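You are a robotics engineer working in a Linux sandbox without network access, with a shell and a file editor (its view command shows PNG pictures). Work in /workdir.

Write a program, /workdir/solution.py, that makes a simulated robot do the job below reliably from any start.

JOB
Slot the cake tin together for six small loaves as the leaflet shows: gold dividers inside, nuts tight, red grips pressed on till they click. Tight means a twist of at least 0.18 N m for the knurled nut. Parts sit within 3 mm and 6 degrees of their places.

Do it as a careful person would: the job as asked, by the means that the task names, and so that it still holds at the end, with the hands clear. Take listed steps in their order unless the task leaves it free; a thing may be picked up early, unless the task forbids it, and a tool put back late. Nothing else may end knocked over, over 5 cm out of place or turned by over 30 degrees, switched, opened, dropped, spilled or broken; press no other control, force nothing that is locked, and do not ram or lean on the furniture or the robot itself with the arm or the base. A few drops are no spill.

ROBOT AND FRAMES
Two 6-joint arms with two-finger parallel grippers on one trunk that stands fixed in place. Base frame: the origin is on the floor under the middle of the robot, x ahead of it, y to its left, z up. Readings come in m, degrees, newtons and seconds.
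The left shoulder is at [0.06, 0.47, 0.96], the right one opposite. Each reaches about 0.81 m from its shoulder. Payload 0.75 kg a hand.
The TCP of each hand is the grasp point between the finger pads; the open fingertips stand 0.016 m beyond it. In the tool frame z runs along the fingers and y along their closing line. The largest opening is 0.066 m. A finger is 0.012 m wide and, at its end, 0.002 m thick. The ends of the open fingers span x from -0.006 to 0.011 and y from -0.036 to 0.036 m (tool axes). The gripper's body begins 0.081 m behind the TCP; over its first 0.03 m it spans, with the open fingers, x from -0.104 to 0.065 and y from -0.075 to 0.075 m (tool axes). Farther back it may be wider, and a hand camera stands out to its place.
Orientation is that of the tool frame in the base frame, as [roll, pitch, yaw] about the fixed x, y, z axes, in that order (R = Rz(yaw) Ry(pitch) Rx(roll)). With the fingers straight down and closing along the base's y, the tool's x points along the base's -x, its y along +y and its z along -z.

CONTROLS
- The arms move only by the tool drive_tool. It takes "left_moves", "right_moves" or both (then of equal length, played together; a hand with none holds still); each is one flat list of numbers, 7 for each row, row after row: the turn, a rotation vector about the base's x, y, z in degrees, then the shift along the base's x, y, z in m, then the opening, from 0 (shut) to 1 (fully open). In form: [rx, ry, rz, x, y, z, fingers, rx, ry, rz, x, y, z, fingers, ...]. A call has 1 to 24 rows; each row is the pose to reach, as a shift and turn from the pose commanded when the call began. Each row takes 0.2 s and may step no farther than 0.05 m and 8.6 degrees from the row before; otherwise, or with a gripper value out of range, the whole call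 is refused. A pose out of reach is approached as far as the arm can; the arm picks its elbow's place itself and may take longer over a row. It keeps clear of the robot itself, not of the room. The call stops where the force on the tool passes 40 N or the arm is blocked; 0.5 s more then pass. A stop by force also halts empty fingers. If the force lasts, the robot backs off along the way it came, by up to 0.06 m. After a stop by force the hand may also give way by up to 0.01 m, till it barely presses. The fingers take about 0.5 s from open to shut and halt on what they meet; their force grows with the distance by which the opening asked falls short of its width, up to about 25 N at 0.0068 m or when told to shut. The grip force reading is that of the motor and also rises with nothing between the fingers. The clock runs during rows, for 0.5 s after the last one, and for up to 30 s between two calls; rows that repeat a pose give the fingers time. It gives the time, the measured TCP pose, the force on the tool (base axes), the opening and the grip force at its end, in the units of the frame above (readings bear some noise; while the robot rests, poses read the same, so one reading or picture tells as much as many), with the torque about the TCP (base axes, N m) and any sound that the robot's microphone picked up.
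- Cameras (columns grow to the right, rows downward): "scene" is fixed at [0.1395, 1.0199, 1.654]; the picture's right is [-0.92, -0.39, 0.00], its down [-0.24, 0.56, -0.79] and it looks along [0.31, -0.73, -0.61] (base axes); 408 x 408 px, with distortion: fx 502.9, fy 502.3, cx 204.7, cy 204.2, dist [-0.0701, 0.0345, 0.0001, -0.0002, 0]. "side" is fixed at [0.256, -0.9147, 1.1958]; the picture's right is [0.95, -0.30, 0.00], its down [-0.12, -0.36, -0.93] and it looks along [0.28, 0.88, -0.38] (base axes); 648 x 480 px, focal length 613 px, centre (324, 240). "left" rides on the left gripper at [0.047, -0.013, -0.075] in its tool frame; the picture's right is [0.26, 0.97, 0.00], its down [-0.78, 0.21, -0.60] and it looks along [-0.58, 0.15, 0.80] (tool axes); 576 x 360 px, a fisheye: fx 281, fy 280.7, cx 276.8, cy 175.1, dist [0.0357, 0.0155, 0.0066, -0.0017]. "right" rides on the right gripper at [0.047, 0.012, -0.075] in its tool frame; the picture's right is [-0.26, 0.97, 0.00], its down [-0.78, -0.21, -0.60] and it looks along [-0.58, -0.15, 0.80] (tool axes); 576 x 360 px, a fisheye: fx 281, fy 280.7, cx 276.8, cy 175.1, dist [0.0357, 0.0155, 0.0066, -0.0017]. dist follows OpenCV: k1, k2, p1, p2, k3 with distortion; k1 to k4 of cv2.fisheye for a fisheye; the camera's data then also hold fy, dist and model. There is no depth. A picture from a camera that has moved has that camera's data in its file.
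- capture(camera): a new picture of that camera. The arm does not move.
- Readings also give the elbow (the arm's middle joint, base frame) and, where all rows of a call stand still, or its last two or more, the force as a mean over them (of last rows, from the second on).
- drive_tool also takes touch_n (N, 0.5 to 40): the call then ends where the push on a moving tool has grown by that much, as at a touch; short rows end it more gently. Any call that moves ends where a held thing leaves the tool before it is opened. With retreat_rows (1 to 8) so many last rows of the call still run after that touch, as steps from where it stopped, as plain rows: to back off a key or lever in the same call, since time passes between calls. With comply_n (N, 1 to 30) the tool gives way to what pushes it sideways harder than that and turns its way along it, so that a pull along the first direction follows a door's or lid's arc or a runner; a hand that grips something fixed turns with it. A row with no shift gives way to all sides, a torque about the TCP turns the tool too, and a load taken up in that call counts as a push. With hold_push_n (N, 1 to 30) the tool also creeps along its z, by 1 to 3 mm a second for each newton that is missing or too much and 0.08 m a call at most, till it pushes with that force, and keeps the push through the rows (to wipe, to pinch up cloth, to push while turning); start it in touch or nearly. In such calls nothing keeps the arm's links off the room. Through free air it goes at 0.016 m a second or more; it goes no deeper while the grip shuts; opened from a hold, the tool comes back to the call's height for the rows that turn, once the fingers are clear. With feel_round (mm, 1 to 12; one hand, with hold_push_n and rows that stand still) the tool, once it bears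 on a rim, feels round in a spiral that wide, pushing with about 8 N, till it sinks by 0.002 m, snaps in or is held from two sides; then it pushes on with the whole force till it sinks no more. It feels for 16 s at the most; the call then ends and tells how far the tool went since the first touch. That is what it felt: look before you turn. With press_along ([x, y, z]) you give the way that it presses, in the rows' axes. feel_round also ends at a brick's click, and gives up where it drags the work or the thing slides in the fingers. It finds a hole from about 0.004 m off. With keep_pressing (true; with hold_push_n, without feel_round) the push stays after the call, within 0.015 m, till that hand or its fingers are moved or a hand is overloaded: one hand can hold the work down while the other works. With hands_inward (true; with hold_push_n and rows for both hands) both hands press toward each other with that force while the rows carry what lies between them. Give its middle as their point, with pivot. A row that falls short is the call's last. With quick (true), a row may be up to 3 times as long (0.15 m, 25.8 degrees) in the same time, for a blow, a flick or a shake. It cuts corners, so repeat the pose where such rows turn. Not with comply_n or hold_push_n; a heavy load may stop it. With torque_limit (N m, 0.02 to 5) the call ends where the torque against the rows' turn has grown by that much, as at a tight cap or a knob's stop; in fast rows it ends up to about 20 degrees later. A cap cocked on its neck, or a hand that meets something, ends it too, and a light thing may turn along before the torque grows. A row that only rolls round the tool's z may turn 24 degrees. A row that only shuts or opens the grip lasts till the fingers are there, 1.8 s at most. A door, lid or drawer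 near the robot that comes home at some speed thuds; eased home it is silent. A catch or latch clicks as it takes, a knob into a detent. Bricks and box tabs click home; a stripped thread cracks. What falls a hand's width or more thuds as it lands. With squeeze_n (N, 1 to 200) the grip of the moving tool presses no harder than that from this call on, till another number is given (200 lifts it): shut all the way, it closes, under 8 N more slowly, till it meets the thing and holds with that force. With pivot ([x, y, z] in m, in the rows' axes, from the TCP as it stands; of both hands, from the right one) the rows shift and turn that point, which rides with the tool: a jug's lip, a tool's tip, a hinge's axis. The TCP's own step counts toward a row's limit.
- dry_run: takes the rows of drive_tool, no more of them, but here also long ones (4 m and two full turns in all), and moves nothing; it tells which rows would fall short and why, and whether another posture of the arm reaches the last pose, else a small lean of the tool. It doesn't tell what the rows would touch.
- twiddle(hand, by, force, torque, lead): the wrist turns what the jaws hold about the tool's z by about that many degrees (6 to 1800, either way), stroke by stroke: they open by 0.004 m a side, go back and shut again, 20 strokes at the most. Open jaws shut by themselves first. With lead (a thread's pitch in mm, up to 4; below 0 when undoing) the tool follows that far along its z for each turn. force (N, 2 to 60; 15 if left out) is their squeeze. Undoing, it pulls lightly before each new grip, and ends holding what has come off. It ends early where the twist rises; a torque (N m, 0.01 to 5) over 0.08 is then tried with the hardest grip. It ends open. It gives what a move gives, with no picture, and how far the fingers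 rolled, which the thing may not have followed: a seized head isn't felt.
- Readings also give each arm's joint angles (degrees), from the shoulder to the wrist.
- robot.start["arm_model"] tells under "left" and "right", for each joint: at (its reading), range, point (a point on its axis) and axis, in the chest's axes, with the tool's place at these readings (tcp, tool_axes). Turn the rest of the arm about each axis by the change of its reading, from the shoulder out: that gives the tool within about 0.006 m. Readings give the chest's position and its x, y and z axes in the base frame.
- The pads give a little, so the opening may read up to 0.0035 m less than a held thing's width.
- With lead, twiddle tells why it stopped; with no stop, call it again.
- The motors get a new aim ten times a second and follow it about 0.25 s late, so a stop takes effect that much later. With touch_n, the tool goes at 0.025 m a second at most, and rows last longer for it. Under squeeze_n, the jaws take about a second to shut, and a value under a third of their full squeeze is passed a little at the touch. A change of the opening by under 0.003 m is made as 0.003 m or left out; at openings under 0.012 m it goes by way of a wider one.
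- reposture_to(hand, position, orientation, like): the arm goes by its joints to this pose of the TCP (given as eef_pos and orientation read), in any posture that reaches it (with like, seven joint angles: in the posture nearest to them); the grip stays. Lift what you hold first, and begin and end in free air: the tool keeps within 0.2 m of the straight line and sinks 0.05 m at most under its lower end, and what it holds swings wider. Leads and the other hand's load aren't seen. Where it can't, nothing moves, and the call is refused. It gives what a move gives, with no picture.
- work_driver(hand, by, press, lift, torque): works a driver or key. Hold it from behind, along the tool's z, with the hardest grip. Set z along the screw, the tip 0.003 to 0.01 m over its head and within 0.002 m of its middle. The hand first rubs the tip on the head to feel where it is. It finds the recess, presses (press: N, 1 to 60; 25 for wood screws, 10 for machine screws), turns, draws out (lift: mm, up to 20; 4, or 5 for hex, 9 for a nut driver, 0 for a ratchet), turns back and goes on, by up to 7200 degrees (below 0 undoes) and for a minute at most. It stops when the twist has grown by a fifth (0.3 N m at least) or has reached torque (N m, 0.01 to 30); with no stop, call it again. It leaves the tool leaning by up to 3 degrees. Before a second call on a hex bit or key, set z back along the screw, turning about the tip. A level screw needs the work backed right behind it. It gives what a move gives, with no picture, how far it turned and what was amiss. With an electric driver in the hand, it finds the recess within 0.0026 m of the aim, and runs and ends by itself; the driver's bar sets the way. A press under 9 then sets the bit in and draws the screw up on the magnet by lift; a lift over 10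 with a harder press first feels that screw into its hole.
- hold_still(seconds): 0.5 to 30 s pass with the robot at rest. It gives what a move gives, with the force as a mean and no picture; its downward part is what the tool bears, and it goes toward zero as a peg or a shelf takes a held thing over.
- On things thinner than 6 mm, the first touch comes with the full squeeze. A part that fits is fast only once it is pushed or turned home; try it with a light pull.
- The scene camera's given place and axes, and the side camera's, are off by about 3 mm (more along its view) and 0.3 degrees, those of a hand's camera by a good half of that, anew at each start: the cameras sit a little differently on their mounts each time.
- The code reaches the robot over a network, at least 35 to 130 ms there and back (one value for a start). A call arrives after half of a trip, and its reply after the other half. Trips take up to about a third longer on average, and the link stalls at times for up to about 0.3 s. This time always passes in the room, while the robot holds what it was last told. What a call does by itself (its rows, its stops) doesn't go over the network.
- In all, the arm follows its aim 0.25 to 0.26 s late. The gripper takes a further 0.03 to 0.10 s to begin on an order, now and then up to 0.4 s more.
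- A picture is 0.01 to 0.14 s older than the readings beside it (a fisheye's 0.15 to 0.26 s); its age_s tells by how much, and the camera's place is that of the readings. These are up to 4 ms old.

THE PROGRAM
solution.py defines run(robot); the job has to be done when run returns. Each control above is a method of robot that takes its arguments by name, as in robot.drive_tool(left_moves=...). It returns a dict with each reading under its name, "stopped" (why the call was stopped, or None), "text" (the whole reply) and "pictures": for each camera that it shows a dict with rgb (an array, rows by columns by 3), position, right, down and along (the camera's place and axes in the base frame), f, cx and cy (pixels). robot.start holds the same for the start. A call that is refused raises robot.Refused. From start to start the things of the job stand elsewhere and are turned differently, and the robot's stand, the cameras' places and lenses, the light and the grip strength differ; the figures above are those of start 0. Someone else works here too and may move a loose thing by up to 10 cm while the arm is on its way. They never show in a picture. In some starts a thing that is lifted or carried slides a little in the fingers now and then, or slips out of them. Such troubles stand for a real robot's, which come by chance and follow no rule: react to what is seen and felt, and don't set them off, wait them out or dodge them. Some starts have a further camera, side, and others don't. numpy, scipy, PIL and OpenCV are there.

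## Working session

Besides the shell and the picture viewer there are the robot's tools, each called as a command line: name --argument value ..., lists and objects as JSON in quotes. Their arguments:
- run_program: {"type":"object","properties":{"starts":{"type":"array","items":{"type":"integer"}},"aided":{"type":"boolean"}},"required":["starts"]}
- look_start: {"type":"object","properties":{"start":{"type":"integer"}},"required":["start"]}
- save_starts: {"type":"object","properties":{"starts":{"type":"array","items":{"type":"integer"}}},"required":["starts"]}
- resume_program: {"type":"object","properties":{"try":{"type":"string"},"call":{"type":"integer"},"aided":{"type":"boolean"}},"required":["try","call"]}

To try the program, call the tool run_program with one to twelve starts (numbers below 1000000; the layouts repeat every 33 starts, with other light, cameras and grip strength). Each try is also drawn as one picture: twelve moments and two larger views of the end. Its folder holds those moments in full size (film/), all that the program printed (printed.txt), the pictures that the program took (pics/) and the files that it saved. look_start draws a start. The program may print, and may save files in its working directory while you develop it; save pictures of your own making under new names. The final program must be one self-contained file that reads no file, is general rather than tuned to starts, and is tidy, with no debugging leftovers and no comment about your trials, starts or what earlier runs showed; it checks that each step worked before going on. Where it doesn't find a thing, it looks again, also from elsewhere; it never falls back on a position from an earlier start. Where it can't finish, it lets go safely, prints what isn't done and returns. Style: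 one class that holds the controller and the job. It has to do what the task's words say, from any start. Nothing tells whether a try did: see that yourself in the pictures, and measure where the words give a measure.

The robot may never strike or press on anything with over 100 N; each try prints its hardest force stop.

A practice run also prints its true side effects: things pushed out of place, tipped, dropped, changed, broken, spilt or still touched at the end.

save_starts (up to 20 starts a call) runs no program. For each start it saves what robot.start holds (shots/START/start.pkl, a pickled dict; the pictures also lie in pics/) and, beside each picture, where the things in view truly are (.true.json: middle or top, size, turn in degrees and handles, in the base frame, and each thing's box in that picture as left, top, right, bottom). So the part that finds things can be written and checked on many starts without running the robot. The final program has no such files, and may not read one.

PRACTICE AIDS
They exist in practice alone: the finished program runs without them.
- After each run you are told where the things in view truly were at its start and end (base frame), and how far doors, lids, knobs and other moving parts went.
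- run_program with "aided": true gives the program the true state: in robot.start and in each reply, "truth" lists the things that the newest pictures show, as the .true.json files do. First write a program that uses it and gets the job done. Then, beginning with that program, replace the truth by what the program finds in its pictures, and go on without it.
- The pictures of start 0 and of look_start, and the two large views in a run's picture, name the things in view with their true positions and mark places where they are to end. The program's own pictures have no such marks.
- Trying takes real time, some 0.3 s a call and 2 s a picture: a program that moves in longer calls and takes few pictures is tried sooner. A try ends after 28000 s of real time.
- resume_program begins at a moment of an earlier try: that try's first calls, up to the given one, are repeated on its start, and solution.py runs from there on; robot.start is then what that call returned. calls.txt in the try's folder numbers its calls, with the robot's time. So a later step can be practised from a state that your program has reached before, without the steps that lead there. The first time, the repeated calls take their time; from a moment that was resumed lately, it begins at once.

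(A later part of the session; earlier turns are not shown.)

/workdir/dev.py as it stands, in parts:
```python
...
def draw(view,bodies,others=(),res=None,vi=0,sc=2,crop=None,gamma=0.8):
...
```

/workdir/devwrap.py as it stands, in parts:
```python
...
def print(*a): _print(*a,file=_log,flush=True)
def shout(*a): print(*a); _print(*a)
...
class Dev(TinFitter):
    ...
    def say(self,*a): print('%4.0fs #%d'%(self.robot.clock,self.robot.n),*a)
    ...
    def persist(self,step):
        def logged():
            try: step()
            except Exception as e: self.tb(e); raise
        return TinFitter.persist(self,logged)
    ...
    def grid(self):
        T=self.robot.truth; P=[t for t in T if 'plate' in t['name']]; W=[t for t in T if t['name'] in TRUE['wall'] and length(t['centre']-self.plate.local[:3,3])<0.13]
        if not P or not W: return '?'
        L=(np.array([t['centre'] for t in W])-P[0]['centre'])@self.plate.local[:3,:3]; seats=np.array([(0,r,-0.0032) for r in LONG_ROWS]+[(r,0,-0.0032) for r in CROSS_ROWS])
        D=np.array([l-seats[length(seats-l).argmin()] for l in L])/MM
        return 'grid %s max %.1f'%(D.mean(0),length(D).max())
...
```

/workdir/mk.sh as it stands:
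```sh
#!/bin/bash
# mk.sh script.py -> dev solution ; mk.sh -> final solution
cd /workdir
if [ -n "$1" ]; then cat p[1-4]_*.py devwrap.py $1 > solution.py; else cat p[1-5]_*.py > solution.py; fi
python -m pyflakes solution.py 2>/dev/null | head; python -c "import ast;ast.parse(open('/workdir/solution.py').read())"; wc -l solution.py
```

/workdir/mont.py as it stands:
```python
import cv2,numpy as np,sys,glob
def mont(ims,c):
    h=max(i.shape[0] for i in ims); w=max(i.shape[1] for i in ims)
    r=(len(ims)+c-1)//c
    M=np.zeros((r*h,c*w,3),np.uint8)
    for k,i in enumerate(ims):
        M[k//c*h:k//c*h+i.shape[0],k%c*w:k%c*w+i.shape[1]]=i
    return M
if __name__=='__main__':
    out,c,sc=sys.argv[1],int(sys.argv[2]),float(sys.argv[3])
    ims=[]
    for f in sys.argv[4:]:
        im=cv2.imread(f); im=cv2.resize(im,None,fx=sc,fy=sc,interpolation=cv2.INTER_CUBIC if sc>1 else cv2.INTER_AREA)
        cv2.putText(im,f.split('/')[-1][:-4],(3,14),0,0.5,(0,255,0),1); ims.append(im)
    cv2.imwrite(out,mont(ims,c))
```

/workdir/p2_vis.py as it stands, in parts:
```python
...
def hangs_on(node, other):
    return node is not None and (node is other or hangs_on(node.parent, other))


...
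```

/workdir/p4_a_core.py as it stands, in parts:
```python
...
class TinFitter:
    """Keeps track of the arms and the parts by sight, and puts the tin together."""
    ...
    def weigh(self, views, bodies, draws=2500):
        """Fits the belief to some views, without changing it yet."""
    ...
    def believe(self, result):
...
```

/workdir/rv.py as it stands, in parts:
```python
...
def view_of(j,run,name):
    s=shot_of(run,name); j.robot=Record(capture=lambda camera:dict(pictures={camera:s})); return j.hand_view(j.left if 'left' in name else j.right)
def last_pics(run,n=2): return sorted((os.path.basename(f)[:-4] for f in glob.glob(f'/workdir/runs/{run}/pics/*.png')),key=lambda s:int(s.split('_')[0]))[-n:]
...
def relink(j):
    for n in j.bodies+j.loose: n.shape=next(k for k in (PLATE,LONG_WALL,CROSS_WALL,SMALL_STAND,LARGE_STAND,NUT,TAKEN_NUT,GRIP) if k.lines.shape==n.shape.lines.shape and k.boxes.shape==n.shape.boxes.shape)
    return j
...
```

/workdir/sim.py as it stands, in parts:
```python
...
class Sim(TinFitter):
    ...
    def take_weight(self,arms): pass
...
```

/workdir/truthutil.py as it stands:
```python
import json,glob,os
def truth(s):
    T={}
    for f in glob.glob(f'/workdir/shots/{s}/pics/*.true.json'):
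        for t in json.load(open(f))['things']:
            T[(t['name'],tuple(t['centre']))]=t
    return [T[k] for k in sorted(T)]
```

```bash
cd /workdir && cat replay.py | head -60; cat t18.py; ls runs/045_start49 | head -30; sed -n 200,300p runs/045_start49/calls.txt | cut -c1-150 | head -20
```

```text
exec(open('/workdir/rv.py').read())
_d=open('/workdir/dev.py').read(); exec(_d[_d.index('def scene_from_truth'):_d.index('def start')])
time=Record(sleep=lambda s:0,time=__import__('time').time)
np.set_printoptions(precision=2)
class Tape:
    def __init__(self,run):
        self.run=run; self.s=int(run.split('start')[1]); self.start=pickle.load(open(f'/workdir/shots/{self.s%33 if self.s>39 else self.s}/start.pkl','rb'))
        self.names=last_pics(run,10000); first=[n for n in self.names if n.startswith('000')]
        self.start['pictures']={n[4:]:shot_of(run,n) for n in first}; self.names=[n for n in self.names if n not in first]; self.k=0
    def capture(self,camera):
        # pictures of the next capture call for that camera
        while not self.names[self.k].endswith(camera): self.k+=1
        n=self.names[self.k]; self.k+=1; self.last=n
        return dict(pictures={camera:shot_of(self.run,n)})
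class Re(TinFitter):
    def calibrate(self,a,v): t=time.time(); TinFitter.calibrate(self,a,v); print("   calibrate",a.side,"%.1fs"%(time.time()-t),a.errors[:6]/DEG)
    def tell_pegs(self,views):
        so=solids_of(without(self.bodies,self.plate)); print("   pegs",[np.array(peg_darkness(views,self.plate.local@flat(0,0,0,a),so)) for a in (0,np.pi/2)]); return TinFitter.tell_pegs(self,views)
    def fly(self,*a): pass
    def believe(self,r):
        TinFitter.believe(self,r)
        if LOUD: print('   believe',[v.node.name or 'hand' for v in r.views],r.by_view,'strain %.1f'%r.strain,self.left.errors[:6]/DEG,self.right.errors[:6]/DEG)
LOUD=True
from rv import *
run='045_start49'; j,call=ck_of(run,4); names=pics_before(run,call); j.left.gap=0.016; j.right.gap=0.066
V=[view_of(j,run,n) for n in names]; V=[view_of(j,run,n) for n in names]
r=j.weigh(V,j.bodies,3000); j.believe(r)
ims=[draw(v,j.bodies,sc=3,crop=(130,0,440,230),gamma=0.55) for v in V]
for v,im in zip(V,ims):
    for b in PLATE.boxes[1:]:
        p=project(v.shot,apply(inverse(world(v.node))@j.plate.local,np.array([np.r_[b.mean(0)[:2],b[1,2]]])))[0]
        cv2.circle(im,(int((p[0]+.5-130)*3),int((p[1]+.5)*3)),3,(0,0,255),-1)
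cv2.imwrite('v/a.png',np.hstack(ims))
calls.txt
ck_205.30.pkl
ck_311.10.pkl
ck_408.90.pkl
ck_42.00.pkl
ck_489.80.pkl
ck_570.30.pkl
ck_602.40.pkl
ck_663.30.pkl
ck_694.80.pkl
ck_9999.pkl
film
film.png
log.txt
pics
printed.txt
solution.py
200 304.4 s drive_tool
201 305.6 s drive_tool
202 306.8 s drive_tool
203 308.0 s drive_tool
204 309.3 s drive_tool
205 309.6 s capture
206 309.7 s capture
207 311.1 s drive_tool
208 315.6 s drive_tool
209 315.9 s capture
210 317.4 s drive_tool
211 318.5 s drive_tool
212 319.7 s drive_tool
213 320.6 s drive_tool
214 321.3 s drive_tool
215 322.5 s drive_tool
216 324.0 s drive_tool
217 325.3 s drive_tool
218 326.9 s drive_tool
219 332.4 s drive_tool
```

```bash
cd /workdir && cat p3_s_arm.py
```

```text
# ---------------------------------------------------------------- the arms

def arm_geometry(start, side):
    """Link lengths and joint ranges of an arm. Joints are counted as on the right arm, in radians."""
    model = start["arm_model"][side]
    shoulder, elbow, wrist = (np.array(model["point"][i]) for i in (1, 3, 5))
    signs = np.array([-1, 1, 1, -1, 1, -1]) if side == "left" else np.ones(6)
    used = [0, 1, 3, 4, 5, 6]
    upper = elbow - shoulder
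    at = np.array(model["at"])[used] * DEG
    outward = turn(signs[0] * at[0] * Z) @ X
    return Record(side=side, shoulder=shoulder + start["chest position"], upper=length(upper), fore=length(wrist - elbow),
                  span=length(model["tcp"] - wrist), crook=np.arctan2(upper @ outward, upper[2]) - at[1],
                  limits=np.sort(np.array(model["range"])[used] * DEG * signs[:, None], 1))


def forward(arm, joints):
    """The tool's pose at these joint angles, with the elbow and the wrist."""
    waist = turn(joints[0] * Z)
    elbow = arm.shoulder + arm.upper * waist @ turn((joints[1] + arm.crook) * Y) @ Z
    forearm = waist @ turn((joints[1] + joints[2]) * Y)
    wrist = elbow + arm.fore * forearm @ Z
    axes = forearm @ turn(joints[3] * Z) @ turn(joints[4] * Y) @ turn(joints[5] * Z)
    return pose(wrist + arm.span * axes @ Z, axes), elbow, wrist


def stretch(arm, tool):
    """The distance from the shoulder to the wrist, as a share of the straight arm."""
    return length(tool[:3, 3] - arm.span * tool[:3, 2] - arm.shoulder) / (arm.upper + arm.fore)


def backward(arm, tool):
    """The joint angles of a tool pose, with the elbow up and the wrist bent down."""
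    wrist = tool[:3, 3] - arm.span * tool[:3, 2] - arm.shoulder
    bend = np.arccos(np.clip((wrist @ wrist - arm.upper ** 2 - arm.fore ** 2) / (2 * arm.upper * arm.fore), -1, 1))
    waist = np.arctan2(wrist[1], wrist[0])
    lift = (np.arctan2(np.hypot(*wrist[:2]), wrist[2]) - arm.crook
            - np.arctan2(arm.fore * np.sin(bend), arm.upper + arm.fore * np.cos(bend)))
    rest = (turn(waist * Z) @ turn((lift + bend + arm.crook) * Y)).T @ tool[:3, :3]
    return np.array([waist, lift, bend + arm.crook, np.arctan2(rest[1, 2], rest[0, 2]),
                     np.arccos(np.clip(rest[2, 2], -1, 1)), np.arctan2(rest[2, 1], -rest[2, 0])])


def jacobian(arm, joints):
    """How the tool shifts and turns, in base axes, with each joint."""
    tool, elbow, wrist = forward(arm, joints)
    pitch = turn(joints[0] * Z) @ Y
    forearm = unit(wrist - elbow)
    axes = np.array([Z, pitch, pitch, forearm, turn(joints[3] * forearm) @ pitch, tool[:3, 2]])
    points = np.array([arm.shoulder, arm.shoulder, elbow, wrist, wrist, wrist])
    return np.vstack([np.cross(axes, tool[:3, 3] - points).T, axes.T])



def gravity_torques(arm, joints):
    """A rough figure for what the arm's own weight asks of each joint."""
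    tool, elbow, wrist = forward(arm, joints)
    columns = jacobian(arm, joints)
    torques = np.zeros(6)
    for mass, centre, carried_by in ((0.8, (arm.shoulder + 2 * elbow) / 3, 2), (0.75, (elbow + wrist) / 2, 3),
                                     (0.8, apply(tool, (-0.015, 0, -0.12)), 6)):
        weight = -9.81 * mass * Z
        torques[:carried_by] += (np.r_[weight, np.cross(centre - tool[:3, 3], weight)] @ columns)[:carried_by]
    return torques


SOFTNESS = DEG * np.array([0.15, 0.12, 0.2, 0.5, 0.3, 6])


def lag_model(arm, joints):
    """How far each joint sags, and half the play within which its friction holds it."""
    torques = gravity_torques(arm, joints)
    return (SOFTNESS * (1, 1, 1, 1, 1, 0) * torques,
            DEG * (np.array([0.14, 0.05, 0.35, 0.15, 0.23, 0.1]) + np.array([0, 0.105, 0, 0, 0, 0]) * np.abs(torques)))


DRIFT = spread(0.6, 0.15)
# How far an arm may be off: joint zeros, joints' flex under load, shoulder's place, tool's place, and the rest.
ARM_DOUBT = np.r_[DEG * np.array([3, 0.7, 0.9, 4, 2.5, 3.5]), DEG * np.array([0, 0.2, 0.2, 0.2, 0.2, 0]),
                  spread((5, 4, 2.5), (0.3, 0.3, 0)), spread(0.8, 0.3), DRIFT]


def true_pose(arm, joints, errors):
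    """Where the tool really is at these readings."""
    zeros, flex, base, tool, drift = errors.reshape(5, 6)
    frame = forward(arm, joints + zeros + flex * gravity_torques(arm, joints))[0]
    return pose(arm.shoulder) @ nudge(base) @ pose(-arm.shoulder) @ frame @ nudge(tool + drift)


def error_link(arm, joints, errors):
    """How the tool shifts and turns, in its own axes, with each of an arm's errors."""
    back = inverse(true_pose(arm, joints, errors))
    return np.column_stack([step_of(back @ true_pose(arm, joints, errors + change)) / 1e-5
                            for change in 1e-5 * np.eye(len(errors))])


def arm_doubt(arm):
    """The covariance of an arm's errors: together they turn the hand by degrees, but shift it by millimetres only."""
    place = (0.45, arm.shoulder[1] / 2, 0.9)
    link = error_link(arm, backward(arm, pose(place, hand_axes(bearing(arm, place)))), 0 * ARM_DOUBT)[:3]
    doubt = np.diag(ARM_DOUBT ** 2)
    return doubt - doubt @ link.T @ np.linalg.solve(link @ doubt @ link.T + (3 * MM) ** 2 * np.eye(3), link @ doubt)


def joints_for(arm, goal):
    """The readings at which the tool really is at the goal."""
    zeros, flex, base, tool, drift = arm.errors.reshape(5, 6)
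    frame = pose(arm.shoulder) @ inverse(nudge(base)) @ pose(-arm.shoulder) @ goal @ inverse(nudge(tool + drift))
    joints = backward(arm, frame) - zeros
    return joints - flex * gravity_torques(arm, joints)


EASY_REACH, FULL_REACH = 0.93, 0.972


def effort(arm, tool):
    """How awkward a pose is for an arm: 0 when easy, 1 at the limit of what it does precisely."""
    tool = shifted(tool, -arm.errors[12:15])
    joints = backward(arm, tool)
    return max(0, (stretch(arm, tool) - EASY_REACH) / (FULL_REACH - EASY_REACH), (35 - joints[4] / DEG) / 20,
               *(1.4 - np.minimum(joints - arm.limits[:, 0], arm.limits[:, 1] - joints) / (20 * DEG)))


def within_reach(arm, tool):
    """The pose, drawn in towards the shoulder as far as needed."""
    wrist = tool[:3, 3] - arm.span * tool[:3, 2] - arm.shoulder - arm.errors[12:15]
    most = np.sqrt(max((FULL_REACH * (arm.upper + arm.fore)) ** 2 - wrist[2] ** 2, 0.01))
    return shifted(tool, wrist * (1, 1, 0) * min(0, most / length(wrist[:2]) - 1))


def bearing(arm, point):
    """The heading from an arm's shoulder to a point."""
    return np.arctan2(point[1] - arm.shoulder[1], point[0] - arm.shoulder[0])


def between(a, b, share):
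    """The pose part of the way from one pose to another."""
    return pose(a[:3, 3] + share * (b[:3, 3] - a[:3, 3]), turn(share * turn_of(b @ inverse(a))) @ a[:3, :3])


def apart(a, b):
    """Distance and angle between two poses."""
    return length(a[:3, 3] - b[:3, 3]), length(turn_of(inverse(a) @ b))


HAND_BOXES = MM * np.array([[(-22, -75, -115), (22, 75, -81)], [(-104, -35, -150), (0, 35, -81)],
                            [(0, -30, -125), (65, 30, -81)], [(-35, -35, -215), (35, 35, -100)]])


def arm_solids(arm, joints, gap, tool=None):
    """Boxes that stand for an arm, with their poses."""
    read, elbow, wrist = forward(arm, joints)
    fingers = [np.sort(np.array([(-x, gap / 2, low), (x * 0.8, gap / 2 + thick, high)]) * (1, side, 1), 0)
               for x, thick, low, high in MM * np.array([(9, 7, 0, 16), (17, 14, -20, 0), (27, 25, -81, -20)])
               for side in (-1, 1)]
    solids = [(read if tool is None else tool, np.vstack([HAND_BOXES, fingers]))]
    pitch = turn(joints[0] * Z) @ Y
    for a, b, half in ((arm.shoulder - 0.13 * Z, arm.shoulder, 0.07), (arm.shoulder, elbow, 0.05), (elbow, wrist, 0.04)):
        axes = np.column_stack([np.cross(pitch, unit(b - a)), pitch, unit(b - a)])
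        solids.append((pose(a, axes), np.array([[(-half, -half, -0.03), (half, half, length(b - a) + 0.03)]])))
    return solids
```

```bash
cd /workdir && cat > s8.py <<'EOF'
VERBOSE=2; KEEP=False; MOST=0
def dump(j,tag):
    pickle.dump((0,{k:v for k,v in j.__dict__.items() if k not in('robot','weigh')},j.robot.n),open('%s_%d.pkl'%(tag,j.robot.n),'wb'))
_sh=Dev.see_held; _se=Dev.seat_error; _bel=TinFitter.believe
def sh(self,arm,*w):
    dump(self,'sh'); _sh(self,arm,*w)
def se(self,wall):
    dump(self,'se'); return _se(self,wall)
def bel(self,r):
    s=r.seen; out=[]
    if s is not None:
        e=s.trust*s.open[:,len(s.shifts)//2]; held=np.array([b.parent is self.left.pad or b.parent is self.right.pad for b in r.bodies])[s.body]
        tin=np.array([hangs_on(b,self.plate) for b in r.bodies])[s.body]
        for v in range(len(r.views)):
            out.append(' '.join('%.2f/%d'%((e*s.quality)[m].sum()/(e[m].sum()+1e-6),e[m].sum()) for m in ((s.view==v)&held,(s.view==v)&tin,(s.view==v)&~held&~tin)))
    self.say('  bel strain %.1f'%r.strain,' | '.join(out)); _bel(self,r)
Dev.see_held=sh; Dev.seat_error=se; Dev.believe=bel
def script(j,index):
    j.take_weight(j.arms); j.index=index
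    j.persist(j.middle_divider); shout('END',j.grid())
EOF
./mk.sh s8.py; grep checkpoint runs/045_start49/log.txt | head
```

```text
2813 solution.py
== checkpoint 1 call 13 t=42
== checkpoint 2 call 119 t=205
== checkpoint 3 call 207 t=311
== checkpoint 4 call 299 t=409
== checkpoint 4 call 381 t=490
== checkpoint 4 call 428 t=570
== checkpoint 4 call 456 t=602
== checkpoint 4 call 486 t=663
== checkpoint 4 call 514 t=695
```

resume_program --try "045_start49" --call 207 --aided true

```text
start 49: the program ran to its end; ended at 364 s after 44 calls; force stops 0; side effects: none; picture: runs/050_start49/film.png
truly, at the start (base frame, m): tin floor plate middle [0.544, 0.035, 0.782], turned -97.0 degrees; side wall middle [0.565, 0.33, 0.783], turned -90.0 degrees; side wall middle [0.675, 0.33, 0.783], turned -90.0 degrees; middle divider middle [0.62, 0.33, 0.783], turned -90.0 degrees; end wall middle [0.549, -0.175, 0.783], turned -2.0 degrees; end wall middle [0.545, -0.295, 0.783], turned -2.0 degrees; cross divider middle [0.547, -0.235, 0.783], turned -2.0 degrees; cross divider middle [0.543, -0.355, 0.783], turned -2.0 degrees; knurled nut middle [0.511, 0.353, 0.755], turned -176.0 degrees; knurled nut middle [0.41, 0.513, 0.747], turned 116.0 degrees; knurled nut middle [0.425, 0.297, 0.755], turned -90.0 degrees; knurled nut middle [0.38, 0.237, 0.754], turned 138.0 degrees; tin grip middle [0.366, 0.382, 0.748], turned -111.0 degrees; tin grip middle [0.493, 0.275, 0.759], turned -90.0 degrees; small wall stand middle [0.545, 0.33, 0.754], turned -90.0 degrees; large wall stand middle [0.546, -0.265, 0.754], turned -92.0 degrees
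truly, at the end (base frame, m): tin floor plate middle [0.396, 0.018, 0.782], turned -47.0 degrees; side wall middle [0.33, -0.046, 0.779], turned -47.0 degrees; side wall middle [0.46, 0.077, 0.779], turned -47.0 degrees; middle divider middle [0.396, 0.017, 0.779], turned -47.0 degrees; end wall middle [0.546, -0.213, 0.783], turned 0.0 degrees; end wall middle [0.543, -0.335, 0.783], turned 0.0 degrees; cross divider middle [0.545, -0.273, 0.783], turned 0.0 degrees; cross divider middle [0.545, -0.393, 0.783], turned 0.0 degrees; knurled nut middle [0.472, 0.355, 0.755], turned -176.0 degrees; knurled nut middle [0.41, 0.513, 0.747], turned 116.0 degrees; knurled nut middle [0.386, 0.298, 0.755], turned -90.0 degrees; knurled nut middle [0.427, 0.405, 0.755], turned 135.0 degrees; tin grip middle [0.375, 0.435, 0.756], turned 174.0 degrees; tin grip middle [0.454, 0.276, 0.759], turned -89.0 degrees; small wall stand middle [0.506, 0.332, 0.754], turned -90.0 degrees; large wall stand middle [0.545, -0.303, 0.754], turned -90.0 degrees
END grid [-1.   1.9  0.2] max 3.0
```

```bash
cd /workdir && cat runs/050_start49/log.txt | cut -c1-170; ls runs/050_start49
```

```text
 317s #211   bel strain 1.0 0.00/0 0.49/5 0.77/181
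   look 211 l 0.71 n205 strain 1.0 86 22 75 - 91 92 22 37 65 -
 327s #221  close True [('l', '1.6', array([0.7, 0.5, 1.8]))]
 339s #228   bel strain 2.4 0.87/26 0.61/112 0.75/86 | 0.82/67 0.81/140 0.71/194
 339s #228  held [-0.1 -0.7 -0.6] y-0.0 t0 | plate [ 0.  -0.7  0. ] y0.1 t0 | pad [-1.5 -0.1  0.6  0.1  0.2 -0.1]
 350s #240   bel strain 1.7 0.84/26 0.62/103 0.69/108 | 0.86/73 0.67/134 0.71/186
 350s #240  held [ 0.  -1.  -0.7] y0.1 t0 | plate [ 0.2 -0.8  0. ] y0.0 t0 | pad [-1.8 -0.1  0.5  0.   0.  -0.1]
 359s #250   bel strain 3.0 0.00/0 0.53/157 0.83/78 | 0.00/0 0.64/239 0.71/193
   look 250 lr 0.66 n669 strain 3.0 87 42 81 45 73 - 61 77 70 63
 359s #250 lowered left -0.3 in 23 calls seat err 0.4 [ 0.1  0.   0.1  0.2  0.1 -0. ] t0
END grid [-1.   1.9  0.2] max 3.0
end calls 251 t 364.5
calls.txt
film
film.png
log.txt
pics
printed.txt
se_248.pkl
sh_226.pkl
sh_238.pkl
solution.py
```

```bash
cd /workdir && python -c "
import json;d=json.load(open('shots/0/pics/000_scene.true.json'));print(json.dumps(d)[:900])"; ls runs/050_start49/pics; cat > t19.py <<'EOF'
from rv import *
run='050_start49'
def load(f):
    _,state,n=pickle.load(open(f'runs/{run}/{f}.pkl','rb')); j=TinFitter.__new__(TinFitter); j.__dict__.update(state); return relink(j)
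j=load('se_248'); names=last_pics(run,2)
V=[view_of(j,run,n) for n in names]
r=j.weigh(V,j.bodies,3000); j.believe(r)
ims=[draw(v,j.bodies,sc=3,crop=(100,0,460,260),gamma=0.55) for v in V]
raw=[draw(v,[],sc=3,crop=(100,0,460,260),gamma=0.55) for v in V]
cv2.imwrite('v/a.png',np.vstack([np.hstack(ims),np.hstack(raw)]))
EOF
python t19.py; sed -n '/^def draw/,$p' dev.py | head -30
```

```text
{"time_s": 0.0, "things": [{"name": "tin floor plate", "centre": [0.54, -0.076, 0.782], "size": [0.24, 0.24, 0.084], "yaw": -91.0, "tilt": 0, "foot_top_z": [0.74, 0.824], "box": [172, 157, 277, 241]}, {"name": "side wall", "centre": [0.565, 0.23, 0.783], "size": [0.228, 0.002, 0.07], "yaw": -90.0, "tilt": 0, "foot_top_z": [0.748, 0.818], "box": [148, 221, 191, 301]}, {"name": "side wall", "centre": [0.675, 0.23, 0.783], "size": [0.228, 0.002, 0.07], "yaw": -90.0, "tilt": 0, "foot_top_z": [0.748, 0.818], "box": [107, 211, 155, 288]}, {"name": "middle divider", "centre": [0.62, 0.23, 0.783], "size": [0.228, 0.002, 0.07], "yaw": -90.0, "tilt": 0, "foot_top_z": [0.748, 0.818], "box": [128, 216, 173, 294]}, {"name": "end wall", "centre": [0.532, -0.271, 0.783], "size": [0.228, 0.002, 0.07], "yaw": -1.0, "tilt": 0, "foot_top_z": [0.748, 0.818], "box": [217, 143, 285, 178]}, {"name": "end wall"
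241_left.json
241_left.png
259_left.json
259_left.png
260_right.json
260_right.png
271_left.json
271_left.png
272_right.json
272_right.png
282_left.json
282_left.png
283_right.json
283_right.png
def draw(view,bodies,others=(),res=None,vi=0,sc=2,crop=None,gamma=0.8):
    im=(255*(view.shot['rgb'][...,::-1]/255.)**gamma).astype(np.uint8)
    im=cv2.resize(im,None,fx=sc,fy=sc,interpolation=cv2.INTER_CUBIC)
    S=edge_samples(view,bodies,[(world(b),b.shape.boxes) for b in list(bodies)+list(others)])
    def P(p): return tuple(int(round(v*16)) for v in ((p+0.5)*sc-0.5))
    if len(S.at):
      fr=pick_up(view.free,S.at[None])[0]
      for a,n,w,f in zip(S.at,S.normal,S.width,fr):
        if f<0.99: continue
        for s in (-.5,.5): cv2.circle(im,P(a+s*w*n),10,(0,255,0),-1,cv2.LINE_AA,4)
    if res is not None and res.seen is not None:
        m=(res.seen.view==vi)&(res.seen.quality<0.2)&res.seen.open[:,len(res.seen.shifts)//2]
        for a in res.seen.at[m]: cv2.circle(im,P(a),14,(255,0,255),-1,cv2.LINE_AA,4)
    if crop: im=im[int(crop[1]*sc):int(crop[3]*sc),int(crop[0]*sc):int(crop[2]*sc)]
    return im
def scene_from_truth(T):
    g=lambda n:[t for t in T if t['name']==n]
    p=g('tin floor plate')[0]; plate=make_node(flat(*p['centre'][:2],TABLE,p['yaw']*DEG),shape=PLATE,name='plate')
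    m=g('middle divider')[0]; F=flat(*m['centre'][:2],TABLE,m['yaw']*DEG)@flat(0,-0.075,0)
    small=make_node(F,shape=SMALL_STAND,name='small')
    cw=g('cross divider')+g('end wall'); c=np.mean([t['centre'] for t in cw],0)
    large=make_node(flat(c[0],c[1],TABLE,cw[0]['yaw']*DEG),shape=LARGE_STAND,name='large')
    walls=[make_node(flat(0,y,BOARD_THICK),small,LONG_WALL) for y in SMALL_ROWS]+[make_node(flat(0,y,BOARD_THICK),large,CROSS_WALL) for y in LARGE_ROWS]
    return plate,small,large,walls
def start(s): return pickle.load(open(f'/workdir/shots/{s}/start.pkl','rb'))
def read_pose(d,c): return pose(d[c+'_eef_pos'],rpy_axes(d[c+'_orientation']))
def given_mount(d,c): return inverse(read_pose(d,c))@camera_pose(d['pictures'][c])
def rectify(shot,cam,F,u,v,w,ur,vr,res=10,gamma=0.6,grid=5):
    """plane in frame F through point w, axes u, v (mm ranges)"""
    us=np.arange(ur[0],ur[1],1/res); vs=np.arange(vr[1],vr[0],-1/res)Traceback (most recent call last):
  File "/workdir/t19.py", line 9, in <module>
    raw=[draw(v,[],sc=3,crop=(100,0,460,260),gamma=0.55) for v in V]
         ~~~~^^^^^^^^^^^^^^^^^^^^^^^^^^^^^^^^^^^^^^^^^^^
  File "<string>", line 4, in draw
  File "<string>", line 303, in edge_samples
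    return _nx.concatenate(arrs, 0, dtype=dtype, casting=casting)
           ~~~~~~~~~~~~~~~^^^^^^^^^^^^^^^^^^^^^^^^^^^^^^^^^^^^^^^
ValueError: need at least one array to concatenate
```

```bash
cd /workdir && sed -i 's/^raw=.*/raw=[draw(v,j.large.walls[:1],sc=3,crop=(100,0,460,260),gamma=0.55) for v in V]/' t19.py && python t19.py
```

```text
(no output)
```

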